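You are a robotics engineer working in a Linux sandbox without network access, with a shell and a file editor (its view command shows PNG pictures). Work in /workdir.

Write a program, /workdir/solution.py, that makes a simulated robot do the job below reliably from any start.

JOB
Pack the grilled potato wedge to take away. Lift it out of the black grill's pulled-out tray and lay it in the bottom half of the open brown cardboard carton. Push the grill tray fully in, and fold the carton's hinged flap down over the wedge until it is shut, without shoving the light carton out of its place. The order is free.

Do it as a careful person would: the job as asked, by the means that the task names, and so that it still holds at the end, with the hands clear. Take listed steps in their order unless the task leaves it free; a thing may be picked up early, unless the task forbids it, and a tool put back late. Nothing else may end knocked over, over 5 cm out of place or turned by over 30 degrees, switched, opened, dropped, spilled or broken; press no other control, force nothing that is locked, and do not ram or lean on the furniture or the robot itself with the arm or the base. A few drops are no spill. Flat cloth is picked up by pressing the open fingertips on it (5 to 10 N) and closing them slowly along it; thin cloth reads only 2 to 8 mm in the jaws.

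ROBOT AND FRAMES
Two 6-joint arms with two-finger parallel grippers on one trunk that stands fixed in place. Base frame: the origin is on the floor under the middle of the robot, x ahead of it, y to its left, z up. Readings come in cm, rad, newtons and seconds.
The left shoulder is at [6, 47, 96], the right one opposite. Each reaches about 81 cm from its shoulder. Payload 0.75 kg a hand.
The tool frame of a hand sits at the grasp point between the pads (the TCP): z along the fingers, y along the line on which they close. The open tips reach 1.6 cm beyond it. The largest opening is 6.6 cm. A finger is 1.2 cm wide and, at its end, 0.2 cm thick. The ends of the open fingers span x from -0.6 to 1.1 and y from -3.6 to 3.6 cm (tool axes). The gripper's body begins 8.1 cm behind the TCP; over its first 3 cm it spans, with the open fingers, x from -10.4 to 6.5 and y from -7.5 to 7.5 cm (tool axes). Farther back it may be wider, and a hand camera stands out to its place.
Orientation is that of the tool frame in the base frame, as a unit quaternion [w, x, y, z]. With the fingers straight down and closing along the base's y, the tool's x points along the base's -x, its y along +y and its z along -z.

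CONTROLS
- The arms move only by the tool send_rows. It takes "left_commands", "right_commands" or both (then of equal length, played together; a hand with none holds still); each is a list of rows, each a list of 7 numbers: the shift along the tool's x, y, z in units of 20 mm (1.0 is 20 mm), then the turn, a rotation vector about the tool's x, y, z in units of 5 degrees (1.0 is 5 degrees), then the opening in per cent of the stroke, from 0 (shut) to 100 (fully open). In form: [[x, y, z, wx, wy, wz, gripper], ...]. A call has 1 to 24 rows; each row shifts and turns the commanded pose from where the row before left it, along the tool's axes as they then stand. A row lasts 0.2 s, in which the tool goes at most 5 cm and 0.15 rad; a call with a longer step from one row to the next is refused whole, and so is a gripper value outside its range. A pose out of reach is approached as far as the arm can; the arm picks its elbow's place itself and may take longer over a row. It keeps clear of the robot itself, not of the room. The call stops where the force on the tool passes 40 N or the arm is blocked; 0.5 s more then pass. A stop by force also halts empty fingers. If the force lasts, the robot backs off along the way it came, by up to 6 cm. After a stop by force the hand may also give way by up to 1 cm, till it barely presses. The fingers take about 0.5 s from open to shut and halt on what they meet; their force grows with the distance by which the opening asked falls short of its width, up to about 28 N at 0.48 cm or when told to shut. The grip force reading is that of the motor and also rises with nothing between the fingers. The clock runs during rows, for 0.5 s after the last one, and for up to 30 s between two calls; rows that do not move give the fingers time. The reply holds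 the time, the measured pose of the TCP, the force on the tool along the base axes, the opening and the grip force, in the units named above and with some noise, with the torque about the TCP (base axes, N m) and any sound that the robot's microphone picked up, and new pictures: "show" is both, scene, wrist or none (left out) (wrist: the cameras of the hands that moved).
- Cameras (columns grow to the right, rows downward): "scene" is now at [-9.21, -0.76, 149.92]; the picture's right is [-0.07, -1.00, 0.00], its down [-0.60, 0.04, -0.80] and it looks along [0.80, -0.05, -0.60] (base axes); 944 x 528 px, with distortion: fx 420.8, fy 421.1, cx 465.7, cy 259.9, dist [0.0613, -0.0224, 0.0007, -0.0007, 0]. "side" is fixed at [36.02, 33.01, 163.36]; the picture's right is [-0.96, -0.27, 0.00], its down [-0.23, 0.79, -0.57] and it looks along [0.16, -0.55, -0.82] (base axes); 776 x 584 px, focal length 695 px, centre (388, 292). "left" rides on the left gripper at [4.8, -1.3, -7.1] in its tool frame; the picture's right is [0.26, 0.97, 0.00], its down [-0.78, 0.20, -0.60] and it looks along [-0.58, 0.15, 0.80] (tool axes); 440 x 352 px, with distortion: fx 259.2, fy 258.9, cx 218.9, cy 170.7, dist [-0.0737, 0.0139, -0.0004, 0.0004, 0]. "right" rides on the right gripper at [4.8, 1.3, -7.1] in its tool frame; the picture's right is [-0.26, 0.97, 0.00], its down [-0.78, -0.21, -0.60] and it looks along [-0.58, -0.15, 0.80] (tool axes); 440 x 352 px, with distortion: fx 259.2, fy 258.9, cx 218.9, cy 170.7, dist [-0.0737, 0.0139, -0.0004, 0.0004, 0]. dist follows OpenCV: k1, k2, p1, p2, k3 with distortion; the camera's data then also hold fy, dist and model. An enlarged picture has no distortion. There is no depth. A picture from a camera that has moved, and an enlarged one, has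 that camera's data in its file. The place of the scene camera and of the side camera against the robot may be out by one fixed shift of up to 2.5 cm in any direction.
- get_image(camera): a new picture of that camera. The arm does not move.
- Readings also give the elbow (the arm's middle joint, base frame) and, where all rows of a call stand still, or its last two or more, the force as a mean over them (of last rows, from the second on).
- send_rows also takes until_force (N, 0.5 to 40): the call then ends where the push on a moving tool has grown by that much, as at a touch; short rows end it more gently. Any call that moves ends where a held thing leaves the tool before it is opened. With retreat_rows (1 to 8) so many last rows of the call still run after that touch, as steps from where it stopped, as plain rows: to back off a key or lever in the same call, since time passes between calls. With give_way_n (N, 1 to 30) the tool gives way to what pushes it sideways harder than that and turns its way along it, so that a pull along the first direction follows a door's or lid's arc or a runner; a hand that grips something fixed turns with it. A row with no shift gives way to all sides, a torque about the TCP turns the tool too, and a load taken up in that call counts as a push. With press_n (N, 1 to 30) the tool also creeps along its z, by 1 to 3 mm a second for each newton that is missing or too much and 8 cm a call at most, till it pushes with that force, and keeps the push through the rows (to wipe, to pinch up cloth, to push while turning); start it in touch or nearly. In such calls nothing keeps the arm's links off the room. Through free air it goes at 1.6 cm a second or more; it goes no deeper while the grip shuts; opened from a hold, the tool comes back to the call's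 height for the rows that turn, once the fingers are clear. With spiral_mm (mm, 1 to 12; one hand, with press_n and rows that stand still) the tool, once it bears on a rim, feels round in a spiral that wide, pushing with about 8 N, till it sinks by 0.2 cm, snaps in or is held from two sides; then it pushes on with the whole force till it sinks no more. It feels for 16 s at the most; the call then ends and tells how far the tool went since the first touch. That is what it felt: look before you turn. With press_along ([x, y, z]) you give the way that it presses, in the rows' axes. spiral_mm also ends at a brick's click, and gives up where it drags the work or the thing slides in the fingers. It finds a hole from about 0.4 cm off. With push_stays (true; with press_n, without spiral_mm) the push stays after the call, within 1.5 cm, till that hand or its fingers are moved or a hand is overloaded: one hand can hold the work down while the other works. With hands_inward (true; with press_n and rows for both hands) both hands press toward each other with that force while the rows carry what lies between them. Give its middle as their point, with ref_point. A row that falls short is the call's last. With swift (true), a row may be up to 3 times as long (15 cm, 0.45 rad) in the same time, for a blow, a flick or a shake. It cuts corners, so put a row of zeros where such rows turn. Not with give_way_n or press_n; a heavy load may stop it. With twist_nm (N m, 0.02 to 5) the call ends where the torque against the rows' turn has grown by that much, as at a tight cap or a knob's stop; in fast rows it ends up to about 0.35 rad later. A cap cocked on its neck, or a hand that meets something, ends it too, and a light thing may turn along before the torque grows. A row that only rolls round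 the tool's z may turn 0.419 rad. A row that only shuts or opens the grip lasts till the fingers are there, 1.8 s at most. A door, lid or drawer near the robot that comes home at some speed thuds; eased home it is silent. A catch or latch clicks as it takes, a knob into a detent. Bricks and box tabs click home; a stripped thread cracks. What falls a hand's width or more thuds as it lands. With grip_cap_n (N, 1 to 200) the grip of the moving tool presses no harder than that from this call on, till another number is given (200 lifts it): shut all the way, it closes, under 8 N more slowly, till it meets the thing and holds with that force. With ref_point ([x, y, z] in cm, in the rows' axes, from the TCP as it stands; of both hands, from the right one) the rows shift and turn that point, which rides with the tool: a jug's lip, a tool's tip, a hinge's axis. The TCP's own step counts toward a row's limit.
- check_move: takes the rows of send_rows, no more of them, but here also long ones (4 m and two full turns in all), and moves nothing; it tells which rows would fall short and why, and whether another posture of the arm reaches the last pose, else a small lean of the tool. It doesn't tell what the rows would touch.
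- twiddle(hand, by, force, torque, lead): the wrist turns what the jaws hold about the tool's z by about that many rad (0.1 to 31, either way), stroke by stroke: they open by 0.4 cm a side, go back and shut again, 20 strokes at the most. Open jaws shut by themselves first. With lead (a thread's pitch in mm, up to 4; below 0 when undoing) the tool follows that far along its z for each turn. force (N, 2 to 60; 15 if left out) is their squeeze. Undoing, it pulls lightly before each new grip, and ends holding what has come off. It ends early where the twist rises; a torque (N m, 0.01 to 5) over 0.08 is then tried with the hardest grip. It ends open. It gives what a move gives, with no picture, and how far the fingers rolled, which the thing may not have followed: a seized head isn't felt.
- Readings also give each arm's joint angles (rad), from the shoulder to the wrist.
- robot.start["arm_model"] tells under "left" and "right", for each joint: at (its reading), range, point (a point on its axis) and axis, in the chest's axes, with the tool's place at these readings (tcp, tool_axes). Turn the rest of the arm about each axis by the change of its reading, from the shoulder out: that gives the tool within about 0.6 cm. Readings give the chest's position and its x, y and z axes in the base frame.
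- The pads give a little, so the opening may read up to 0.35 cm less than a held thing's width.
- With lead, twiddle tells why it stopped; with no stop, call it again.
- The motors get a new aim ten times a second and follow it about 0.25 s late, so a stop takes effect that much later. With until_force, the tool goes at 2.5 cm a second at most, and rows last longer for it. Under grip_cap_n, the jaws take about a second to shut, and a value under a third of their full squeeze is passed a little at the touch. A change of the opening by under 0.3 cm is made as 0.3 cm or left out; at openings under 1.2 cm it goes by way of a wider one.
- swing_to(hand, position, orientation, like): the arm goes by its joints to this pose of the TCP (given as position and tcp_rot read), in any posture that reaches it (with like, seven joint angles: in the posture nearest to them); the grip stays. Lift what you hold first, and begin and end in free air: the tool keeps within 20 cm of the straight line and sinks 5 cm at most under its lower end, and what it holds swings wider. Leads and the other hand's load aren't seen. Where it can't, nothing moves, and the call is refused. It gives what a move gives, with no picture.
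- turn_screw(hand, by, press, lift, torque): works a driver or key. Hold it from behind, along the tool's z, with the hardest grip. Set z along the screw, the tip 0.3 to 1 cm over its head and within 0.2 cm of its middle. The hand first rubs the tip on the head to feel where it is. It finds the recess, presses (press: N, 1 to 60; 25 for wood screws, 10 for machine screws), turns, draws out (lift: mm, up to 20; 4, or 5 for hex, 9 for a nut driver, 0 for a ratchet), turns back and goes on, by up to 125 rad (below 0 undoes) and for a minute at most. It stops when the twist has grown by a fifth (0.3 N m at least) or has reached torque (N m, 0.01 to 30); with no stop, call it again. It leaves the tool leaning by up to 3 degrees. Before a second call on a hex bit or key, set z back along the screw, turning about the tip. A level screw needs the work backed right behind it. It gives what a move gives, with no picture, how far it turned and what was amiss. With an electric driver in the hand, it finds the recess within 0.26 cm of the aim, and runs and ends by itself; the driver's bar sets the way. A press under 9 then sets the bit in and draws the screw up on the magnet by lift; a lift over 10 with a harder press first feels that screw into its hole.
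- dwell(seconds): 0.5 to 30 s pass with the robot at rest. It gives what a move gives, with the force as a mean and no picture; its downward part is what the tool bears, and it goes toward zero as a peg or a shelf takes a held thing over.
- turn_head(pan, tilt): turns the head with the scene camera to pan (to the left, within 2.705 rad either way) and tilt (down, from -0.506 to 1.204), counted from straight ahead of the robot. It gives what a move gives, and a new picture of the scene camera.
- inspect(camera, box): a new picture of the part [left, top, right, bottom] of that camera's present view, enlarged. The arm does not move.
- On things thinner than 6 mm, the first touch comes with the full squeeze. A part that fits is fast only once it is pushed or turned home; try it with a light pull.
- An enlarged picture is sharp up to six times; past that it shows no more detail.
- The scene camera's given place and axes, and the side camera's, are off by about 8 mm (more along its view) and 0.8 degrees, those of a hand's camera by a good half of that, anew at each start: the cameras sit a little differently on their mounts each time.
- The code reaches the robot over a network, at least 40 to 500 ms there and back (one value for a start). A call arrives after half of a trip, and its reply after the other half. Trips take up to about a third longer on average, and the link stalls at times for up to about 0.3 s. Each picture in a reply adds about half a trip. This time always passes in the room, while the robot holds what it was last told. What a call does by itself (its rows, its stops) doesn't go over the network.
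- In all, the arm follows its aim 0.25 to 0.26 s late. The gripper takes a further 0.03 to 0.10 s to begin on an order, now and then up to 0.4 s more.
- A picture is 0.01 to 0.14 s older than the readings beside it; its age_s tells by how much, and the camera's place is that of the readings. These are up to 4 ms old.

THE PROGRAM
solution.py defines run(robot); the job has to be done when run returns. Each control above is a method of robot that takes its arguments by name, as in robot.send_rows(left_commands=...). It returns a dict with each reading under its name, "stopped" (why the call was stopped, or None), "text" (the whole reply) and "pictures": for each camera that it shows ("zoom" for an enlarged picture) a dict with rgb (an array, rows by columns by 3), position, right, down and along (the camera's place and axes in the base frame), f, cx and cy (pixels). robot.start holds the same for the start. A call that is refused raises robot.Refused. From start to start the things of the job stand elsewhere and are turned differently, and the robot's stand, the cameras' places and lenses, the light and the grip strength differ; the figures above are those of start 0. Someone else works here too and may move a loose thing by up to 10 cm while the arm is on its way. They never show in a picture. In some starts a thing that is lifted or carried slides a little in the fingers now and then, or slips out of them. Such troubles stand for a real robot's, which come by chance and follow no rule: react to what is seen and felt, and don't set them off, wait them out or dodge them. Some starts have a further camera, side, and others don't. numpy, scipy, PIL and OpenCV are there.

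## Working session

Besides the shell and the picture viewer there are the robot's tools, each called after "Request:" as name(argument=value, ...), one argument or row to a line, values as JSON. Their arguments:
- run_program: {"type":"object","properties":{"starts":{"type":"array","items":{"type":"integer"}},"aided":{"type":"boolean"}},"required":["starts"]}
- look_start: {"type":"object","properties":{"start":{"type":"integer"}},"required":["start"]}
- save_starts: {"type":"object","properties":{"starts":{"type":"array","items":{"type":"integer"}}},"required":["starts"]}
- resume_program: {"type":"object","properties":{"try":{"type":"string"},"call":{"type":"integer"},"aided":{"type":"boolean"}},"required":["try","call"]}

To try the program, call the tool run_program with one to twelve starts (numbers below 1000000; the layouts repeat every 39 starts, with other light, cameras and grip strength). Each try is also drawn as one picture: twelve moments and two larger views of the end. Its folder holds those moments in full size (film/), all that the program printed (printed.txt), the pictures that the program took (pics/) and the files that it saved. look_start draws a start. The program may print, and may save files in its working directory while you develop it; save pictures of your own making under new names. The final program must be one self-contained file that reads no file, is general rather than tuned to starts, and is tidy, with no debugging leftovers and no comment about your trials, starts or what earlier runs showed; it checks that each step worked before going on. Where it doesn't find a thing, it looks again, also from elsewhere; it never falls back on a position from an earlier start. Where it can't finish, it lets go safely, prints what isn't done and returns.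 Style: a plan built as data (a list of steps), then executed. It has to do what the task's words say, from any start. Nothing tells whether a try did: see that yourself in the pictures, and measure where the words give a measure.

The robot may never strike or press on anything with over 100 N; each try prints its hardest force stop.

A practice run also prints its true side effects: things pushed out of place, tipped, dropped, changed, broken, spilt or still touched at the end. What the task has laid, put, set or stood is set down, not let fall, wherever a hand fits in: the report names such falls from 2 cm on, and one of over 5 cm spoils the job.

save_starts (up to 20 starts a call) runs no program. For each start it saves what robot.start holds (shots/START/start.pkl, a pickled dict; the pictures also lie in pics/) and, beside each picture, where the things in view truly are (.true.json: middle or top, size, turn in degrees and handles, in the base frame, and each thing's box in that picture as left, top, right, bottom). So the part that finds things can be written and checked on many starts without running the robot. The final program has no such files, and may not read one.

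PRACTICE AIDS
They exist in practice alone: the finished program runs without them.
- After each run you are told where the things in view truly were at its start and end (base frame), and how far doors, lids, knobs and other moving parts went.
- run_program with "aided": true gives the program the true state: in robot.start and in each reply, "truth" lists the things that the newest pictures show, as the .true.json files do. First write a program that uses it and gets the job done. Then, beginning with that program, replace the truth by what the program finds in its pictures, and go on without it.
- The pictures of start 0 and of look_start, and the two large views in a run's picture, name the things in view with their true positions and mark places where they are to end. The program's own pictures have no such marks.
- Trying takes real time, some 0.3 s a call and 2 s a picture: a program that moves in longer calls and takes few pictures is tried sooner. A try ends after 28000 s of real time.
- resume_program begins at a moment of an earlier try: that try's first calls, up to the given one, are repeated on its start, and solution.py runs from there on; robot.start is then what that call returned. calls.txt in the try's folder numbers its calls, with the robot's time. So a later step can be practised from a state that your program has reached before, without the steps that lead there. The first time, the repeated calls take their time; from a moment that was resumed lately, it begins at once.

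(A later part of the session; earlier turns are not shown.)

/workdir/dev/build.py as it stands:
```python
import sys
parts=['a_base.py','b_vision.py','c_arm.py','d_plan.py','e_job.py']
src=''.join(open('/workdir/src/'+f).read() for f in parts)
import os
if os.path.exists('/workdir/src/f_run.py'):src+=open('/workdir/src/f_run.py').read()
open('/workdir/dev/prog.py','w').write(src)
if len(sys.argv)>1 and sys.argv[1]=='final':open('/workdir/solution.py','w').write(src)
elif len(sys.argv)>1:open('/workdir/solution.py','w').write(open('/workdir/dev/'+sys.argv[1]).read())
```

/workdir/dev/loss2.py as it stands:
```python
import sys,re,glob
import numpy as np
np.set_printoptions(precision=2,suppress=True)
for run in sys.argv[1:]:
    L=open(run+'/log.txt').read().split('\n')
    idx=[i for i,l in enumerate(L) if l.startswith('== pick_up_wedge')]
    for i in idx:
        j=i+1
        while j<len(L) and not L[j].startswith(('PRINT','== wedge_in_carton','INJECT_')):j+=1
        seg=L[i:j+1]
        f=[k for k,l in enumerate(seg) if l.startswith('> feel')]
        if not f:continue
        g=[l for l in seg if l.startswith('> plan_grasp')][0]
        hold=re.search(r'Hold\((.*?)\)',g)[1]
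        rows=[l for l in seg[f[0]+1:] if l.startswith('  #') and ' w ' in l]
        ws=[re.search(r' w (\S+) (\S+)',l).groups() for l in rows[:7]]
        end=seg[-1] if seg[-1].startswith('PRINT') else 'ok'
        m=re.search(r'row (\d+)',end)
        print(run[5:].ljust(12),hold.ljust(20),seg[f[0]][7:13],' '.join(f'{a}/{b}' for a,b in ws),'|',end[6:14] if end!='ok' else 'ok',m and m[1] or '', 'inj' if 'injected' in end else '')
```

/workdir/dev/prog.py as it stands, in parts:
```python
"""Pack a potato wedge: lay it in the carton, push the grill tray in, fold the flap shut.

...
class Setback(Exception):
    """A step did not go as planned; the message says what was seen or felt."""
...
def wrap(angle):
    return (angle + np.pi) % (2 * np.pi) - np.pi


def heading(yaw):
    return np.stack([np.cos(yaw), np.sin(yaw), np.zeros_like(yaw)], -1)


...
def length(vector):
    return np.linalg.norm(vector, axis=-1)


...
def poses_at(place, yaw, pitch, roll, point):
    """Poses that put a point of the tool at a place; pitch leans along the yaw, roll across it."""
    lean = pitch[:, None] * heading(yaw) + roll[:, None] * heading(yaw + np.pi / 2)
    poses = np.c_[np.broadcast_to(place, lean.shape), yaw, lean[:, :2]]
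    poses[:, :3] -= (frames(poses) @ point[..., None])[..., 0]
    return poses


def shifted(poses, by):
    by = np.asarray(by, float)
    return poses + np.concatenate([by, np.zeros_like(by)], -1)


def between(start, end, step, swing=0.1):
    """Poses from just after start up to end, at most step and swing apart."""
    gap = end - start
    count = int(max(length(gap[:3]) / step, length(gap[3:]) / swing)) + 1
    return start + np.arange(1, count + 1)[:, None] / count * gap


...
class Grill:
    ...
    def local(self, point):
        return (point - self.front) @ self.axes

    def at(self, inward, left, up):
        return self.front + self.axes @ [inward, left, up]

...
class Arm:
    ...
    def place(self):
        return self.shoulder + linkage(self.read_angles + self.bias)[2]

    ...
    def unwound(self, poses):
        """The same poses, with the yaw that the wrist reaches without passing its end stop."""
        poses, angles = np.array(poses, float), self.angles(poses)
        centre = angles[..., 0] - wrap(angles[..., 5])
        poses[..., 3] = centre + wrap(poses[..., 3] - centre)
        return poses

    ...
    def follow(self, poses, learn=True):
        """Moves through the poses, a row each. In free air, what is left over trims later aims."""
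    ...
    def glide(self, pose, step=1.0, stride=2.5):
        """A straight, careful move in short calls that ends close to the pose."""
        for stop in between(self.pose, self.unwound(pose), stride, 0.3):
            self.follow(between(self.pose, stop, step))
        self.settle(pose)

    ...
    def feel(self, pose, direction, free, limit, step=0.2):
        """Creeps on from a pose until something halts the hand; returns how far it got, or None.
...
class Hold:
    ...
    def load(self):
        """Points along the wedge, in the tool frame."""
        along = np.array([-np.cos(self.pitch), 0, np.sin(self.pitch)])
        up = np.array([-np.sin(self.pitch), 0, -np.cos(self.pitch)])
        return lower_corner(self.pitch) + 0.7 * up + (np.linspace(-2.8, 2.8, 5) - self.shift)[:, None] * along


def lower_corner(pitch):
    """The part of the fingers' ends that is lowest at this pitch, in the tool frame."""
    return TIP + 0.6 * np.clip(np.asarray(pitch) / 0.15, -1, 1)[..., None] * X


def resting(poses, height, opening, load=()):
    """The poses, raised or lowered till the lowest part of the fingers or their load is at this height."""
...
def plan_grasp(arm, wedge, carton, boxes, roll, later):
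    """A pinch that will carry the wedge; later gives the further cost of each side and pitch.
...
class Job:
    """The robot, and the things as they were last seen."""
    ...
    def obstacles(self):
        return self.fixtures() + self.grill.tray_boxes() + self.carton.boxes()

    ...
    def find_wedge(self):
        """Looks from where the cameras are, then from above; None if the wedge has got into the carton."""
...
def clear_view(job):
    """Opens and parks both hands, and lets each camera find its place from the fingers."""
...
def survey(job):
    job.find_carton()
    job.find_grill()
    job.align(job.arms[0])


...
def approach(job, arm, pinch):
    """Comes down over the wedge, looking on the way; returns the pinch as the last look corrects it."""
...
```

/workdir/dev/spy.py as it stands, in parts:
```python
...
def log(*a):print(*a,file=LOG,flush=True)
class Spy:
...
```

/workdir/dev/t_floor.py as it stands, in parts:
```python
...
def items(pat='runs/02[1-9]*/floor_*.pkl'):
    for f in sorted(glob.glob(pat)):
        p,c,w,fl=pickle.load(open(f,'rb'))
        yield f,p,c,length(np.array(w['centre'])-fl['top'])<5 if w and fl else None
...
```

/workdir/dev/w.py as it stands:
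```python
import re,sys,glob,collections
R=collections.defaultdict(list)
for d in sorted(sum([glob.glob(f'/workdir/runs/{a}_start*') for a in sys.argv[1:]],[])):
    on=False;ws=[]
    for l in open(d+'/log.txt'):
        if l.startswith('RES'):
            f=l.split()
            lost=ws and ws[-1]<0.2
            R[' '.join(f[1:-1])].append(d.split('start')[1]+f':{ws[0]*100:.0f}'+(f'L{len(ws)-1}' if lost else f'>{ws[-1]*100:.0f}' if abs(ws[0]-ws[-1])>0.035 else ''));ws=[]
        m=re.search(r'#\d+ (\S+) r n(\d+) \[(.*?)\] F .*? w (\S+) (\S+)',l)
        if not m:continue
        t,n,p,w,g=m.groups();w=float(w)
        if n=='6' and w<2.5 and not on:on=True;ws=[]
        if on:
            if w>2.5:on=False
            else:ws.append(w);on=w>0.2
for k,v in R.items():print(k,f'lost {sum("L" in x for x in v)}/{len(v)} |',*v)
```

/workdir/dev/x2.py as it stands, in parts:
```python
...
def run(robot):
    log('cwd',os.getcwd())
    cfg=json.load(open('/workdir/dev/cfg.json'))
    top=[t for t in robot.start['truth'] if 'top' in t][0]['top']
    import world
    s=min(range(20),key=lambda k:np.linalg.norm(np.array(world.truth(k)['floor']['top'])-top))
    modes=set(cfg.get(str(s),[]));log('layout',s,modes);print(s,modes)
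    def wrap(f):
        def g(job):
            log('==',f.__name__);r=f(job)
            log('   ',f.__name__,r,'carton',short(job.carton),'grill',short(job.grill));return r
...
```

View /workdir/dev/m1.png

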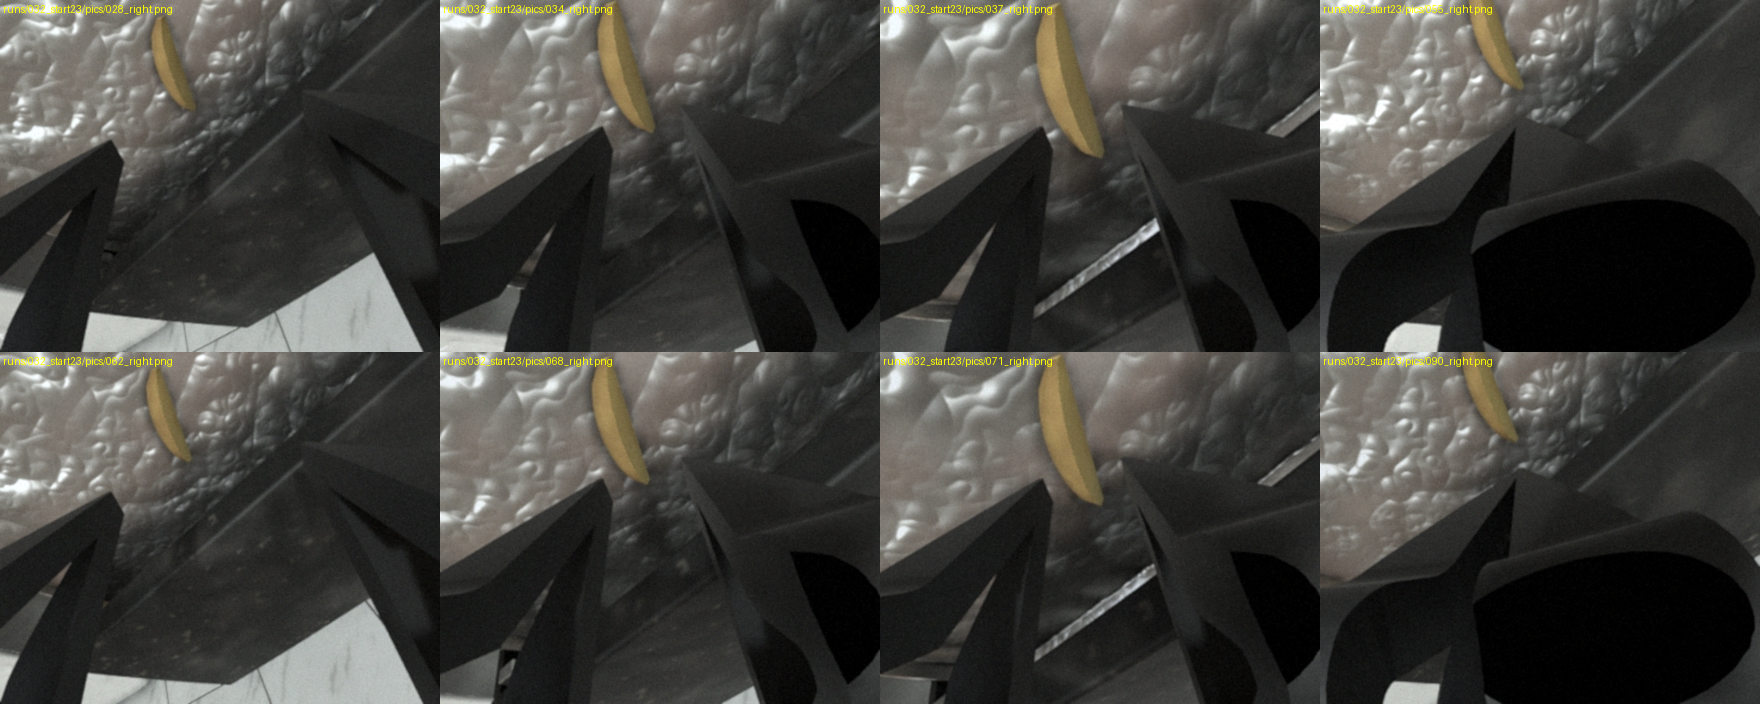

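```bash
cd /workdir && for r in runs/01[6-9]*; do echo "## $r"; head -c 1500 $r/printed.txt | cut -c1-230; done 2>/dev/null; python3 dev/w.py 012 013 014 015 2>/dev/null | cut -c1-200
```

```text
## runs/016_start13
set down again
## runs/016_start2
## runs/016_start3
left lying after a fall
## runs/016_start5
set down again
## runs/017_start13
b 2.1 pinch 1.41 LOST
a 2.1 pinch 1.38 LOST
b 2.6 pinch 1.39 over [32.3, -23.9, 85.1] t15 1.38 open [32.3, -24.0, 83.6] t15 r0.79 deep 1.63 [32.2, -24.1, 83.6] t15 depth 0.31 held [1.63]
## runs/017_start3
b 2.1 pinch 1.39 over [32.7, -19.8, 85.3] t11 1.37 open [32.7, -19.8, 83.5] t13 r1.00 deep 1.63 [32.6, -19.8, 83.5] t13 LOST
noroom
## runs/017_start5
b 2.1 pinch 1.43 over [37.2, -20.7, 85.4] t13 1.43 open [37.2, -20.7, 83.3] t20 r0.91 deep 1.65 [36.9, -20.7, 83.3] t24 LOST
a 2.1 pinch 1.39 over [37.2, -20.9, 85.2] t14 1.39 r1.31 deep 1.63 [37.6, -20.6, 83.4] t11 depth 0.42 LOST
b 2.6 pinch 1.41 over [37.2, -21.5, 85.1] t14 1.41 open [37.6, -21.2, 82.7] t0 r0.73 deep 1.34 [37.4, -21.1, 82.8] t0 depth 1.10 held [1.32]
## runs/018_start10
C pinch 1.4 3.0 pos 1.39 1.7 LOST after 3 w 1.3 [1.9, 2.3, 0.0]
B pinch 1.4 4.5 LOST after 14 w 0.0 [4.5, 3.9, 3.8, 3.2]
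C pinch 1.4 4.5 pos 1.43 2.6 LOST after 13 w 1.31 [2.2, 2.3, 2.3, 0.0]
B pinch 1.4 4.1 LOST after 30 w 0.0 [3.5, 4.1, 3.7, 0.1]
C pinch 1.43 2.7 pos 1.43 2.8 LOST after 7 w 1.33 [2.1, 1.9, 1.7, 0.1]
## runs/018_start13
C pinch 1.39 5.6 pos 1.41 3.8 LOST after 0 w 1.3 []
B pinch 1.38 5.6 LOST after 26 w 0.0 [4.9, 4.6, 5.0, 5.1]
C pinch 1.41 3.2 pos 1.42 4.2 LOST after 0 w 1.31 []
B pinch 1.41 6.1 LOST after 4 w 0.0 [5.3, 4.9, 5.2, 0.1]
C pinch 1.38 6.3 pos 1.39 3.1 LOST after 36 w 1.28 [3.6, 3.7, 3.9, 3.4]
## runs/018_start3
C pinch 1.37 4.5 pos 1.37 3.8 held 1.37 [3.2, 2.3, 2.9, 3.0]
B pinch 1.37 5.9 held 1.34 [5.4, 5.6, 5.9, 5.9]
C pinch 1.39 3.4 pos 1.39 2.9 LOST after 0 w 1.3 []
B pinch 1.37 6.3 LOST after 25 w 0.0 [3.6, 4.3, 4.5, 4.3]
C pinch 1.39 5.9 pos 1.39 3.7 LOST after 18 w 1.27 [3.8, 3.4, 3.1, 3.4]
## runs/018_start5
C pinch 1.43 3.5 pos 1.43 3.4 LOST after 15 w 1.32 [3.8, 2.9, 3.5, 2.9]
B pinch 1.41 3.7 LOST after 0 w 0.0 []
C pinch 1.43 4.1 pos 1.43 3.2 LOST after 11 w 1.32 [3.9, 3.7, 3.8, 3.5]
B pinch 1.43 4.0 LOST after 18 w 0.0 [4.0, 3.7, 4.0, 4.0]
C pinch 1.43 4.4 pos 1.43 3.5 LOST after 34 w 1.32 [3.9, 2.7, 3.4, 3.4]
## runs/019_start10
rest 4 pinch 1.4 4.3 held 1.39
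circ 4 pinch 1.38 4.5 held 1.26
jerk 10 pinch 1.4 9.9 held 1.23
rest 4 pinch 1.4 3.9 LOST after 0 w 0.0
jerk 16 pinch 1.36 14.8 LOST after 6.5 w 0.0
jerk 200 pinch 1.34 20.3 LOST after 0 w 0.0
jerk 200 pinch 1.36 20.2 held 1.35
## runs/019_start13
rest 4 pinch 1.41 4.4 held 1.38
circ 4 pinch 1.39 3.3 held 1.39
jerk 10 pinch 1.39 8.7 LOST after 17.5 w 0.0
rest 4 pinch 1.38 6.0 held 1.36
jerk 16 pinch 1.34 14.3 LOST after 0 w 0.0
jerk 200 pinch 1.26 32.9 LOST after 0 w 0.0
jerk 200 pinch 1.28 32.6 LOST after 0 w 0.0
## runs/019_start3
rest 4 pinch 1.37 4.4 LOST after 15.5 w 0.05
circ 4 pinch 1.39 3.7 held 1.39
jerk 10 pinch 1.32 8.6 LOST after 25.5 w 0.0
rest 4 pinch 1.56 2.9 held 1.56
jerk 16 pinch 1.49 13.9 held 1.42
jerk 200 pinch 1.39 28.3 LOST after 0 w 0.0
jerk 200 pinch 1.42 29.0 LOST after 0 w 0.0
## runs/019_start5
rest 4 pinch 1.43 3.9 held 1.43
circ 4 pinch 1.43 3.7 LOST after 25.5 w 0.0
jerk 10 pinch 1.39 8.5 held 1.14
rest 4 pinch 1.43 4.3 held 1.43
jerk 16 pinch 1.36 16.4 held 1.32
jerk 200 pinch 1.3 33.6 LOST after 0 w 0.0
jerk 200 pinch 1.28 33.2 LOST after 0 w 0.0
still 2 0.02/1.46 LOST lost 1/1 | 13:146L1
still 3.2 0.05/1.46 1.29/1.42 1.25/1.42 lost 0/1 | 13:146>142
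still 5 0.04/1.42 LOST lost 1/1 | 13:142L1
move 2 0.02/1.44 1.34/1.42 1.31/1.42 lost 0/1 | 13:144
move 3.2 0.03/1.42 1.34/1.42 LOST lost 1/1 | 13:142L11
move 5 0.02/1.42 1.28/1.41 LOST lost 1/1 | 13:142L12
move 2 0.01/1.47 1.30/1.46 LOST lost 1/1 | 13:147L11
move 3.2 0.01/1.44 1.35/1.42 1.26/1.42 lost 0/1 | 13:144
move 5 0.03/1.42 1.30/1.41 1.26/1.41 lost 0/1 | 13:142
big 2 -0.01/1.46 1.28/1.46 1.21/1.46 lost 0/1 | 13:146
big 3.2 0.02/1.44 1.32/1.42 LOST lost 1/1 | 13:144L11
big 5 0.06/1.42 1.29/1.42 LOST lost 1/1 | 13:142L4
still 2 0.03/1.44 1.36/1.42 1.28/1.42 lost 0/1 | 3:144
still 3.2 0.03/1.44 1.24/1.44 1.28/1.44 lost 0/1 | 3:144
still 5 0.00/1.39 1.31/1.39 1.32/1.39 lost 0/1 | 3:139
move 2 0.03/1.44 1.30/1.44 1.27/1.42 lost 0/1 | 3:144
move 3.2 0.04/1.44 1.29/1.44 1.32/1.44 lost 0/1 | 3:144
move 5 0.04/1.39 1.28/1.39 1.28/1.39 lost 0/1 | 3:139
move 2 0.03/1.44 1.28/1.42 LOST lost 1/1 | 3:144L2
move 3.2 0.01/1.44 1.36/1.42 LOST lost 1/1 | 3:144L6
move 5 0.01/1.44 1.22/1.44 LOST lost 1/1 | 3:144L3
big 2 0.00/1.46 1.25/1.46 LOST lost 1/1 | 3:146L13
big 3.2 0.00/1.39 1.35/1.39 LOST lost 1/1 | 3:139L15
big 5 0.03/1.63 1.41/1.54 1.48/1.51 lost 0/1 | 3:163>151
still 2 0.01/1.45 1.14/1.45 1.14/1.45 lost 0/1 | 5:145
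still 3.2 -0.01/1.45 2.55/1.47 LOST lost 1/1 | 5:145L2
still 5 -0.01/1.41 1.07/1.41 1.09/1.41 lost 0/1 | 5:141
move 2 0.01/1.43 1.11/1.45 1.11/1.43 lost 0/1 | 5:143
move 3.2 -0.01/1.45 1.05/1.45 1.16/1.45 lost 0/1 | 5:145
move 5 -0.01/1.43 1.14/1.43 1.35/1.32 lost 0/1 | 5:143>132
move 2 -0.03/1.43 1.06/1.43 LOST lost 1/1 | 5:143L3
move 3.2 -0.04/1.47 1.09/1.47 1.14/1.47 lost 0/1 | 5:147
move 5 0.00/1.43 1.13/1.43 1.10/1.43 LOST lost 0/1 | 5:143>121
big 2 -0.03/1.43 1.06/1.43 1.15/1.43 lost 0/1 | 5:143
big 3.2 -0.03/1.43 1.09/1.45 1.10/1.43 lost 0/1 | 5:143
big 5 -0.03/1.43 1.05/1.43 1.34/1.25 lost 0/1 | 5:143>125
0.14 3 0 0 0 lost 5/9 | 13:146L1 13:146L2 13:146L1 3:139 3:144 3:154L1 5:145L2 5:150 5:145
0.14 3 0.2 0 0 lost 4/9 | 13:146L2 13:149L1 13:150L1 3:149 3:149 3:154L2 5:145 5:145 5:145
0.05 3 0.2 0 0 lost 7/8 | 13:147L1 13:152L1 3:158L1 3:161>156 3:163L2 5:158L1 5:156L12 5:156L4
0.05 3 0 0 0 lost 9/9 | 13:158L1 13:158L1 13:162L1 3:158L1 3:161L1 3:168L1 5:158L1 5:158L1 5:161L1
0.14 3 0 0.9 0 lost 7/9 | 13:134L1 13:134L1 13:142L1 3:144L12 3:149L4 3:154 5:147 5:147L3 5:150L3
0.14 1 0 0 0 lost 9/9 | 13:147L1 13:150L1 13:154L1 3:156L1 3:154L1 3:156L6 5:150L3 5:152L1 5:154L1
0.22 3 0.2 0 0 lost 3/8 | 13:141 13:134>114 3:137 3:139L9 3:142 5:134L6 5:134 5:136L17
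0.1 4 0 0 0.05 lost 5/6 | 13:150L1 13:150L1 13:150L1 5:150 5:156L1 5:158L1
0.1 4 0 0 0.2 lost 4/6 | 13:149L1 13:150L1 13:150L1 5:150L3 5:150 5:150>143
0.2 4 0 0 0.05 lost 2/6 | 13:134L7 13:134 13:134 5:136 5:136L7 5:139
0.2 4 0 0 0.15 lost 3/6 | 13:136 13:134L15 13:134 5:136 5:136L5 5:136L1
0.0 4 0 0 0.2 lost 6/6 | 13:162L1 13:162L1 13:162L1 5:163L1 5:163L1 5:161L1
0.15 4 0.3 0 0.1 lost 1/3 | 5:143 5:143 5:143L8
0.19 4 0 0 0.05 lost 1/2 | 5:136 5:141L4
0.19 6 0 0 0.05 lost 1/2 | 5:134L3 5:139
```

```bash
cd /workdir && python3 dev/loss2.py $(ls -d runs/02[0-9]_* runs/030* runs/032* | while read d; do [ -f $d/log.txt ] && echo $d; done) 2>&1 | awk '{print}' | cut -c1-150 | sed 's/_start/ s/' | sort -k2,2V -s | head -120
```

```text
020 s0   -0.60, -0.21, 0.70   0.94 [ 1.41/5.6 1.41/4.9 1.41/4.9 1.37/4.7 1.37/4.0 1.37/4.1 1.33/3.4 | ok  
020 s1   0.15, 0.21, 0.00     1.00 [ 1.38/5.0 1.38/5.0 1.38/5.2 1.38/5.2 1.38/5.4 1.38/4.9 1.38/4.7 | ok  
025 s1   0.150, 0.21, 0.000   -0.037 1.32/3.8 1.32/4.0 1.32/3.5 1.32/3.6 1.32/3.8 | lay the   
021 s2   0.15, 0.21, 0.00     1.25 [ 1.38/3.9 1.38/4.6 1.38/4.4 1.38/4.2 1.35/3.9 1.35/4.4 1.35/4.4 | ok  
028 s2   0.150, 0.21, 0.000   0.022  1.38/4.5 1.38/5.4 1.38/4.7 1.38/4.8 1.38/4.8 3.97/0.0 0.0/0.1 | lay the   inj
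028 s2   0.150, 0.26, 0.000   -0.009 1.27/4.1 1.27/3.9 1.27/4.0 1.27/4.3 1.16/8.7 1.16/9.3 1.16/8.0 | ok  
021 s3   0.00, -0.21, 0.00    0.34 [ 1.34/4.0 1.32/4.3 1.32/3.7 1.32/3.7 1.32/3.1 1.32/3.6 1.32/3.6 | ok  
025 s3   0.000, -0.21, 0.000  -0.49  1.37/5.1 1.37/5.1 1.37/5.3 1.37/6.0 1.37/5.5 3.96/0.1 0.0/0.0 | lay the   inj
026 s3   0.000, -0.21, 0.000  -0.43  1.37/5.4 1.37/5.6 1.37/5.6 1.37/5.3 0.0/0.1 | lay the  5 
026 s3   0.150, -0.26, 0.000  0.017  1.32/3.8 1.32/4.1 1.32/4.4 1.32/4.2 0.0/8.4 | lay the  8 
026 s3   -0.150, -0.180, 0.000 -0.067 1.39/5.7 1.27/2.2 1.27/2.6 1.27/2.6 1.27/2.8 1.27/3.2 1.27/3.1 | ok  
021 s4   0.45, -0.21, 0.00    0.86 [ 1.4/5.3 1.4/5.3 1.4/4.9 1.4/4.8 1.4/5.1 1.4/4.9 1.4/5.3 | ok  
021 s5   0.00, -0.21, 0.00    0.66 [ 1.36/5.7 1.36/6.2 1.36/5.3 1.36/5.7 1.3/3.8 1.3/3.4 1.3/3.8 | ok  
025 s5   0.000, -0.21, 0.000  -0.28  1.41/4.1 1.41/4.1 1.41/4.1 1.41/4.1 0.0/22.3 | lay the  7 
025 s5   0.000, -0.26, 0.000  -0.068 1.34/5.3 1.34/5.2 1.34/5.9 1.34/5.5 1.34/5.5 1.34/5.7 1.34/5.8 | ok  
020 s6   0.00, -0.21, 0.00    0.99 [ 1.36/2.8 1.33/2.3 1.33/2.6 1.33/2.6 1.33/2.5 1.33/2.1 1.33/2.2 | ok  
026 s6   0.000, -0.21, 0.000  -0.057 1.33/3.3 1.33/4.4 1.33/3.6 1.33/4.1 1.33/3.8 4.04/0.0 0.0/26.0 | lay the   inj
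029 s6   0.000, -0.21, 0.000  -0.033 1.36/4.3 1.36/4.0 1.36/4.1 1.36/4.4 1.36/3.9 1.36/3.6 1.36/3.8 | ok  
021 s7   0.30, 0.21, -0.70    -0.12   | lift the  
021 s7   0.30, 0.21, -0.70    -0.15   | lift the  
021 s7   0.30, 0.21, -0.70    -0.13   | lift the  
021 s7   0.45, 0.21, -0.70    0.02 [  | lift the  
021 s7   0.45, 0.21, -0.70    0.02 [  | lift the  
023 s7   0.150, 0.21, 0.000   -0.56  1.38/6.1 1.38/5.8 1.38/6.3 1.38/5.6 1.38/5.7 1.38/5.8 1.38/5.7 | ok  
021 s8   0.45, -0.21, -0.70   1.04 [ 1.15/4.0 1.15/4.1 1.15/4.2 1.15/3.9 1.15/3.7 1.15/3.6 1.15/4.4 | ok  
028 s8   0.45, -0.21, -0.70   -0.26  1.32/4.1 1.27/2.7 1.27/3.5 1.27/2.8 1.27/2.8 3.98/0.1 0.0/0.1 | lay the   inj
028 s8   0.150, -0.26, 0.000  0.001  1.3/3.4 0.02/0.1 | lift the 8 
028 s8   0.150, -0.180, 0.000 -0.033 1.39/3.9 0.0/16.6 | lift the 10 
028 s8   0.150, -0.23, 0.000  0.003  1.34/4.0 1.34/4.1 1.34/4.1 1.34/3.9 1.32/3.2 1.32/3.0 1.32/3.2 | ok  
020 s9   0.30, 0.21, 0.00     0.72 [ 1.36/6.4 1.36/5.5 1.36/5.3 1.36/5.6 1.34/5.5 1.34/5.2 1.34/5.3 | ok  
023 s10  0.000, 0.21, 0.000   -0.30  1.36/3.4 1.36/3.3 1.36/3.1 1.36/3.2 1.36/3.6 1.36/3.7 1.36/3.6 | ok  
029 s10  0.000, 0.21, 0.000   -0.25  1.38/4.6 1.38/4.6 1.38/4.5 1.38/4.3 1.38/4.5 3.98/0.0 0.0/15.6 | lay the   inj
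029 s10  0.150, -0.26, 0.000  0.053  1.27/3.4 1.27/3.3 1.27/3.7 1.27/3.3 1.27/3.8 1.27/3.3 1.27/3.2 | ok  
023 s11  0.30, 0.21, 0.000    -0.42  1.41/2.9 1.41/2.7 1.41/3.4 1.41/3.2 1.41/3.2 1.41/2.8 1.41/3.2 | ok  
020 s12  0.30, -0.21, -0.70   0.76 [ 1.32/3.4 0.0/19.4 | lift the 8 
020 s12  0.30, -0.26, -0.70   0.80 [ 1.28/4.0 0.0/19.2 | lift the 10 
020 s12  0.15, -0.18, 0.00    0.87 [ 1.42/4.7 1.42/5.1 1.42/5.6 1.42/4.9 1.42/5.3 1.42/4.6 1.42/5.2 | ok  
023 s13  0.000, -0.21, 0.000  -0.49  1.36/4.6 0.0/2.2 | lift the 9 
023 s13  0.000, -0.26, 0.000  -0.52  1.3/3.9 1.26/2.6 1.26/2.5 1.26/2.9 0.0/0.1 | lay the  14 
023 s14  0.000, -0.21, 0.000  -0.23  1.37/3.8 1.37/4.1 1.37/4.0 1.37/3.6 1.37/3.8 1.37/3.9 1.37/3.8 | ok  
028 s14  0.000, -0.21, 0.000  -0.058 1.37/6.4 1.37/6.1 1.37/5.8 1.37/6.9 1.37/6.0 4.0/0.2 0.0/0.0 | lay the   inj
029 s14  0.000, -0.21, 0.000  -0.057 1.37/5.6 1.37/5.8 1.37/6.2 1.37/5.7 1.37/5.7 3.96/0.0 0.0/0.0 | lay the   inj
029 s14  0.150, 0.26, 0.000   -0.066 1.37/5.5 0.0/16.1 | lift the 9 
029 s14  -0.150, 0.180, 0.000 0.044  1.55/2.4 1.55/2.9 1.55/2.3 1.55/2.4 0.0/0.0 | lay the  5 
029 s14  0.30, -0.23, 0.000   0.001  1.44/6.2 1.44/6.4 1.44/6.5 0.0/12.3 | lay the  3 
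029 s14  0.150, 0.30, 0.000   -0.037 1.3/5.2 0.0/25.9 | lift the 8 
029 s14  0.150, 0.140, 0.000  0.006  1.55/4.8 0.0/18.3 | lift the 8 
029 s14  0.150, 0.21, 0.000   0.011  1.51/3.8 1.51/4.3 1.51/4.1 1.51/4.9 1.48/3.1 1.48/3.6 1.48/3.4 | ok  
023 s15  0.30, 0.21, 0.000    -0.106 1.33/4.1 1.3/3.4 1.3/3.3 1.3/3.4 1.3/3.1 1.3/3.1 1.3/3.6 | ok  
024 s16  0.30, 0.21, 0.000    -0.62  1.33/2.4 0.0/19.1 | lift the 10 
024 s16  0.30, 0.26, 0.000    0.052  1.36/3.7 0.08/0.2 | lift the 10 
024 s16  0.30, 0.180, 0.000   -0.022 1.44/5.7 1.36/3.8 1.36/3.9 1.36/3.9 1.36/4.2 1.36/3.7 1.36/3.9 | ok  
029 s16  0.30, 0.21, 0.000    -0.57  1.33/4.8 1.33/5.0 1.33/5.1 1.33/5.4 0.0/2.2 | lay the  7 
029 s16  0.30, 0.26, 0.000    0.031  1.29/4.6 1.29/5.0 1.29/4.6 1.29/5.2 1.29/4.9 1.29/4.6 1.29/4.9 | ok  
024 s17  -0.30, -0.21, 0.000  -0.34  1.36/5.2 1.36/5.2 1.36/5.2 1.36/5.5 0.0/0.1 | lay the  5 
024 s17  -0.150, -0.26, 0.000 -0.058 1.3/4.1 1.3/4.7 1.3/4.4 1.3/3.9 1.3/3.5 1.27/3.4 1.27/3.1 | ok  
025 s18  0.000, 0.21, 0.000   -0.26  1.36/5.5 1.36/5.4 1.36/5.2 1.36/5.3 1.36/4.8 3.96/0.0 0.0/0.1 | lay the   inj
025 s18  -0.45, 0.26, 1.30    0.051  1.43/3.7 1.43/3.6 1.43/4.2 1.43/3.9 1.43/3.1 1.43/3.8 1.43/4.3 | ok  
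026 s18  0.000, 0.21, 0.000   -0.27  1.36/5.1 1.36/4.9 1.36/4.8 1.36/5.0 1.36/4.9 3.96/0.1 0.0/0.1 | lay the   inj
028 s18  0.000, 0.21, 0.000   -0.27  1.36/5.3 1.36/5.2 1.36/5.2 1.36/5.1 1.36/5.2 3.96/0.0 0.0/0.0 | lay the   inj
028 s18  0.150, 0.26, 0.000   0.059  1.47/3.5 1.47/3.6 1.47/4.1 1.47/3.7 1.47/3.8 1.47/3.3 1.47/3.7 | ok  
024 s19  0.000, 0.21, 0.000   -0.101 1.38/4.8 1.38/4.1 1.38/4.0 1.38/4.2 1.38/3.8 1.38/4.0 1.38/4.0 | ok  
032 s23  0.150, 0.21, 0.000   -0.24  1.37/4.4 0.0/25.9 | lift the 7 
032 s23  0.150, 0.26, 0.000   0.002  1.29/3.6 0.0/2.1 | lift the 7 
032 s23  0.30, 0.180, 0.000   -0.006 1.37/6.2 0.89/0.1 0.0/26.0 | lift the 1 
032 s23  0.150, 0.23, 0.000   0.003  1.33/4.2 0.0/2.8 | lift the 7 
032 s23  0.150, 0.30, 0.000   0.000  1.26/3.5 0.0/1.0 | lift the 7 
032 s23  0.30, 0.140, 0.000   0.003  1.41/3.7 0.0/0.1 | lift the 7 
032 s23  0.150, 0.21, 0.000   0.023  1.33/4.6 0.04/0.0 | lift the 10 
032 s23  0.150, 0.26, 0.000   -0.019 1.29/3.7 0.0/5.0 | lift the 6 
032 s23  0.150, 0.180, 0.000  -0.019 1.41/3.6 0.0/24.3 | lift the 6 
032 s23  0.150, 0.23, 0.000   0.017  1.29/5.6 0.0/11.1 | lift the 9 
032 s23  0.150, 0.30, 0.000   -0.018 1.26/2.5 0.0/6.9 | lift the 7 
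032 s23  0.30, 0.140, 0.000   0.030  1.44/3.8 0.0/25.8 | lift the 7 
032 s23  0.150, 0.21, 0.000   0.006  1.33/5.3 0.81/0.1 0.0/0.0 | lift the 1 
032 s23  0.000, 0.26, 0.000   0.037  1.33/3.0 1.29/2.7 1.29/3.1 1.29/3.1 1.29/2.9 1.29/2.8 1.29/2.9 | ok  
032 s25  0.45, 0.21, -0.70    -0.28  1.27/4.0 0.0/0.4 | lift the 6 
032 s25  0.45, 0.26, -0.70    0.003  1.07/11.8 0.0/0.0 | lift the 6 
032 s25  0.30, 0.180, 0.000   0.001  1.34/5.6 0.0/0.0 | lift the 9 
032 s25  0.30, 0.23, 0.000    -0.009 1.31/4.1 0.0/0.1 | lift the 7 
032 s25  0.30, 0.30, 0.000    0.047  1.26/3.8 0.04/0.0 | lift the 7 
032 s25  0.30, 0.140, 0.000   -0.044 1.42/6.0 0.0/25.6 | lift the 8 
032 s25  0.30, 0.21, 0.000    0.013  1.33/5.0 0.0/0.1 | lift the 8 
032 s25  0.30, 0.26, 0.000    -0.001 1.27/2.3 0.0/5.9 | lift the 8 
032 s25  0.45, 0.180, 0.000   -0.012 1.29/3.7 0.0/1.5 | lift the 7 
032 s25  0.30, 0.23, 0.000    0.024  1.29/5.7 1.29/6.0 1.29/5.9 1.29/6.2 1.29/6.0 1.29/5.7 1.29/6.1 | ok  
032 s26  -0.30, -0.21, 0.000  -0.141 1.33/5.9 1.33/5.1 1.33/5.2 1.33/5.4 1.33/5.6 1.33/5.0 1.33/5.6 | ok  
032 s28  0.150, -0.21, 0.000  -0.096 1.35/3.3 1.35/3.4 1.35/3.4 1.35/3.5 1.35/3.8 1.35/3.5 1.35/3.7 | ok  
024 s43  0.45, -0.21, 0.000   -0.23  1.34/6.4 1.34/5.6 1.34/6.1 1.34/5.9 1.34/5.7 1.34/6.0 1.34/5.3 | ok  
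024 s48  0.30, 0.21, 0.000    -0.054 1.35/3.5 1.32/3.1 1.32/3.3 1.32/3.5 1.32/3.2 1.32/3.4 1.32/2.9 | ok  
030 s55  0.30, 0.21, 0.000    -0.45  1.3/3.9 1.3/3.3 1.3/4.2 1.3/3.7 1.3/3.7 | lay the   
```

```bash
cd /workdir && for s in 3 5; do echo S$s; grep -n -B14 -A1 "left the tool" runs/017_start$s/log.txt | sed 's/the held thing left.*\]/LOST/' | cut -c1-130; done
```

```text
S3
61-  #44 66.7 r n1 [ 32.15 -19.57  85.13] F [1. 3. 7.] w 1.37 2.0   wedge.centre=[32.8, -19.8, 84.1]
62-  #45 67.7 r n1 [ 32.12 -19.54  84.89] F [2. 1. 7.] w 1.37 1.8   wedge.centre=[32.8, -19.8, 83.8]
63-  #46 69.1 r n2 [ 32.   -19.52  84.77] F [-2. -2.  4.] w 2.38 0.1   wedge.centre=[32.7, -19.8, 83.5]
64-  #47 70.0 r n1 [ 31.99 -19.52  84.75] F [-2. -3.  3.] w 2.38 0.1  
65-  #48 71.1 r n1 [ 31.98 -19.39  84.53] F [1. 2. 7.] w 2.38 0.1  
66-  #49 72.1 r n1 [ 31.97 -19.37  84.34] F [1. 2. 7.] w 2.38 0.1  
67-  #50 73.1 r n1 [ 31.96 -19.4   84.15] F [3. 2. 8.] w 2.38 0.0  
68-  #51 74.0 r n1 [ 31.96 -19.4   83.93] F [-0.  1.  8.] w 2.35 0.0  
69-  #52 75.0 r n1 [ 32.04 -19.32  83.92] F [ 0.  0. 11.] w 2.35 0.1    tray.now=16.83
70-  #53 75.9 r n1 [ 32.03 -19.35  83.92] F [-5. -5. -0.] w 2.35 0.1    tray.now=16.82
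71-> feel 1.00 [0.0s]
72-  #54 78.5 r n6 [ 32.04 -19.33  83.93] F [-2. -3.  2.] w 1.63 2.2   wedge.centre=[32.6, -19.8, 83.5]  tray.now=16.83
73-  #55 79.5 r n1 [ 32.05 -19.32  83.94] F [-2. -2.  1.] w 1.63 2.6  
74-  #56 81.0 r n3 [ 32.15 -19.49  86.17] F [ -2.   0. -10.] w 1.66 0.0   wedge.centre=[32.8, -20.0, 83.5]  tray.now=16.82
75:  #57 82.5 r n3 [ 32.26 -19.91  86.34] F [-0.  1.  0.] w 0.0 22.5 stopped in row 1 (right hand): LOST
76-  #58 83.8 r n2 [ 32.24 -19.89  86.34] F [-0.  0.  1.] w 4.01 0.1  
S5
68-  #51 61.7 r n1 [ 37.09 -21.53  84.75] F [-2. -2. -1.] w 2.42 0.0  
69-  #52 62.5 r n1 [ 37.02 -21.64  84.51] F [2. 1. 7.] w 2.42 0.1  
70-  #53 63.3 r n1 [ 36.99 -21.7   84.29] F [3. 2. 7.] w 2.42 0.1  
71-  #54 64.0 r n1 [ 36.97 -21.69  84.09] F [2. 2. 6.] w 2.42 0.1  
72-  #55 64.8 r n1 [ 36.96 -21.67  83.89] F [3. 3. 7.] w 2.42 0.2  
73-  #56 65.6 r n1 [ 37.   -21.67  83.82] F [2. 2. 9.] w 2.42 0.0  
74-  #57 66.3 r n1 [ 37.05 -21.64  83.81] F [ 3.  1. 11.] w 2.42 0.4   wedge.centre=[37.2, -20.6, 83.3]  tray.now=16.9
75-  #58 67.2 r n1 [ 37.05 -21.65  83.8 ] F [ 1. -0.  1.] w 2.42 0.1  
76-> feel 0.91 [0.0s]
77-  #59 69.6 r n6 [ 37.04 -21.67  83.79] F [-2. -2. -0.] w 1.65 4.4   wedge.centre=[36.9, -20.7, 83.3]  tray.now=16.85
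78-  #60 70.4 r n1 [ 37.03 -21.67  83.79] F [-2. -3. -0.] w 1.65 4.9  
79-  #61 71.6 r n3 [ 36.81 -21.6   86.06] F [ -2.  -1. -10.] w 1.65 3.3   wedge.centre=[36.7, -20.6, 85.5]
80-  #62 72.8 r n3 [ 36.82 -24.06  86.11] F [13.  8. -3.] w 1.63 3.9   wedge.centre=[36.8, -23.1, 85.5]
81-  #63 73.9 r n3 [ 36.86 -26.27  86.  ] F [12.  7. -3.] w 1.69 0.1   wedge.centre=[37.2, -25.3, 84.4]
82:  #64 75.2 r n3 [ 36.95 -27.31  86.05] F [ 2. -1. -0.] w 0.09 0.0 stopped in row 2 (right hand): LOST  tray.now=16.86
83-  #65 76.4 r n2 [ 36.89 -27.2   86.08] F [-1.  0.  1.] w 3.98 0.1  
--
126-  #102 112.4 r n1 [ 36.97 -21.51  84.29] F [ 1. -2. 11.] w 1.36 5.6    tray.now=16.73
127-  #103 113.1 r n1 [ 37.07 -21.47  84.25] F [-1. -3. 13.] w 1.36 5.4    tray.now=16.65
128-  #104 113.9 r n1 [ 37.16 -21.45  84.19] F [-2. -4. 15.] w 1.39 6.0   wedge.centre=[37.4, -20.6, 83.4]  tray.now=16.55
129-  #105 114.7 r n1 [ 37.25 -21.42  84.19] F [ 0. -4. 17.] w 1.41 6.7   wedge.centre=[37.5, -20.6, 83.4]  tray.now=16.48
130-  #106 116.0 r n1 [ 37.38 -21.34  84.06] F [ 1. -2. 18.] w 1.5 5.9   wedge.centre=[37.6, -20.6, 83.4]  tray.now=16.37
131-  #107 117.3 r n1 [ 37.39 -21.33  83.75] F [ 0. -2. 14.] w 1.63 3.6   wedge.centre=[37.5, -20.6, 83.4]  tray.now=16.43
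132-  #108 118.0 r n1 [ 37.38 -21.32  83.75] F [-2. -3. 18.] w 1.63 2.9  
133-  #109 119.0 r n1 [ 37.39 -21.28  83.75] F [-2. -1.  0.] w 1.63 3.1   wedge.centre=[37.6, -20.5, 83.4]  tray.now=16.41
134-> feel 1.31 [0.1s]
135-  #110 119.8 r n1 [ 37.43 -21.31  83.76] F [-2. -1.  2.] w 1.63 3.5   wedge.centre=[37.6, -20.6, 83.4]
136-  #111 121.0 r n3 [ 37.07 -21.61  85.97] F [ -0.  -2. -11.] w 1.63 3.0   wedge.centre=[37.2, -20.9, 85.6]
137-  #112 122.2 r n3 [ 36.91 -23.94  85.95] F [12.  9. -3.] w 1.63 3.0   wedge.centre=[37.1, -23.2, 85.6]
138-  #113 123.3 r n3 [ 36.97 -26.26  85.98] F [10.  8. -5.] w 1.63 3.3   wedge.centre=[37.2, -25.6, 85.6]
139-  #114 124.5 r n3 [ 36.94 -28.64  86.12] F [13.  6. -4.] w 1.63 3.4   wedge.centre=[37.2, -28.1, 85.7]
140:  #115 126.2 r n1 [ 35.4 -28.6  86.1] F [-2. -1. -2.] w 0.0 3.1 stopped in row 1 (right hand): LOST  tray.now=16.42
141-  #116 127.4 r n2 [ 35.37 -28.6   86.11] F [-6. -2. -1.] w 4.0 0.1  
```

```bash
cd /workdir && cat > dev/x5.py <<'E'
import sys,random,json,collections;sys.path.insert(0,'/workdir/dev')
from spy import *
from prog import *
def quiet(f,*a):
    try:f(*a);return True
    except Setback as e:return False
def tw():
    t=TRUTH['potato wedge'];return np.array(t['centre'],float),np.radians(t['yaw']),t['tilt']
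def run(robot):
    job=prog.Job(Spy(robot));arm=job.arms[0]
    cfg=json.load(open('/workdir/dev/cfg.json'));R=collections.defaultdict(list)
    try:
        prog.clear_view(job);prog.survey(job);job.wedge=job.find_wedge()
        g,hold=plan_grasp(arm,job.wedge,job.carton,job.obstacles(),0.21,{})
        approach(job,arm,g)
        c,y,_=tw();dp=job.wedge.foot-c;dy=wrap(job.wedge.yaw-y);dy=np.round(dy/(np.pi/2))*np.pi/2;side=-np.sign(hold.roll);log('dp',dp,dy)
        home=job.grill.at(-10.5,np.clip(job.grill.local(job.wedge.foot)[1],-7,7),0)
        floor=job.wedge.foot[2]
        trials=[{'drag':1}]*2+cfg['trials']*cfg['rep']
        for t in trials:
            c,y,tilt=tw();foot=c+dp;foot[2]=floor;yaw=y+dy+np.pi*(side<0)
            A=lambda v:np.array([v],float)
            roll,pitch,op=t.get('r',.21),t.get('p',0),t.get('o',2.7)
            spot=foot+t.get('s',0)*heading(yaw)+t.get('a',0)*side*heading(yaw+np.pi/2)
            P=arm.unwound(resting(poses_at(spot,A(yaw+t.get('k',0)),A(pitch),A(-side*roll),lower_corner(A(pitch))),floor,op))[0]
            quiet(arm.grip,op);arm.glide(shifted(P,2.2*Z),1.5,5);arm.glide(shifted(P,0.7*Z))
            d=arm.feel(P,-Z,-0.5,2)
            if d is None:log('nofeel');d=0
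            floor-=d*0.7;P=arm.pose
            if t.get('press'):arm.follow(shifted(P,-t['press']*Z)[None],learn=False)
            quiet(arm.grip,0,t.get('c',4));w0=arm.width;z0=arm.place[2]-P[2]
            if t.get('press') and not t.get('keep'):quiet(arm.relax)
            to=(home-foot)*[1,1,0];res=f'{w0*100:.0f}'
            try:
                if t.get('drag') or length(to)>3.5:
                    to*=min(1,6/length(to));arm.follow(between(arm.pose,shifted(arm.pose,to+0.05*Z),0.6),learn=False);res+='d'
                P=arm.pose
                if not t.get('drag'):
                    stage='L'
                    arm.follow(shifted(P,np.array([0.1,0.2,0.35,0.55,0.8,1.1,1.4,1.7,1.95,2.1])[:,None]*Z))
                    if tw()[0][2]<c[2]+1:raise Setback('x')
                    stage='M'
                    arm.follow(shifted(P,2.1*Z+1.5*(heading(np.arange(1,25)*np.pi/6)-X)),learn=False)
                    if tw()[0][2]<c[2]+1:raise Setback('x')
                    res+='+' if abs(arm.width-w0)<0.06 else '~'
                    stage='D';arm.glide(shifted(P,0.25*Z))
            except Setback as e:res+=stage
            log('RES',t,res,tilt,c);R[json.dumps(t).replace('"','').replace(' ','')].append(res+(f't{tilt}' if tilt>5 else ''))
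            quiet(arm.grip,3.2);quiet(arm.glide,shifted(P,2.3*Z),1.5,5)
    except Exception:log(traceback.format_exc());print('failed',traceback.format_exc()[-300:])
    for k,v in R.items():print(k,*v)
E
cat > dev/cfg.json <<'E'
{"rep":4,"trials":[{"r":0.21},{"r":0.21,"press":0.4},{"r":0.27,"press":0.4},{"r":0.15,"press":0.4},{"r":0.21,"c":2.5},{"r":0.21,"c":7},{"r":0.27},{"r":0.21,"p":0.5},{"r":0.33,"press":0.4},{"r":0.21,"p":0.2}]}
E
python3 dev/build.py x5.py
```

```text
(no output)
```

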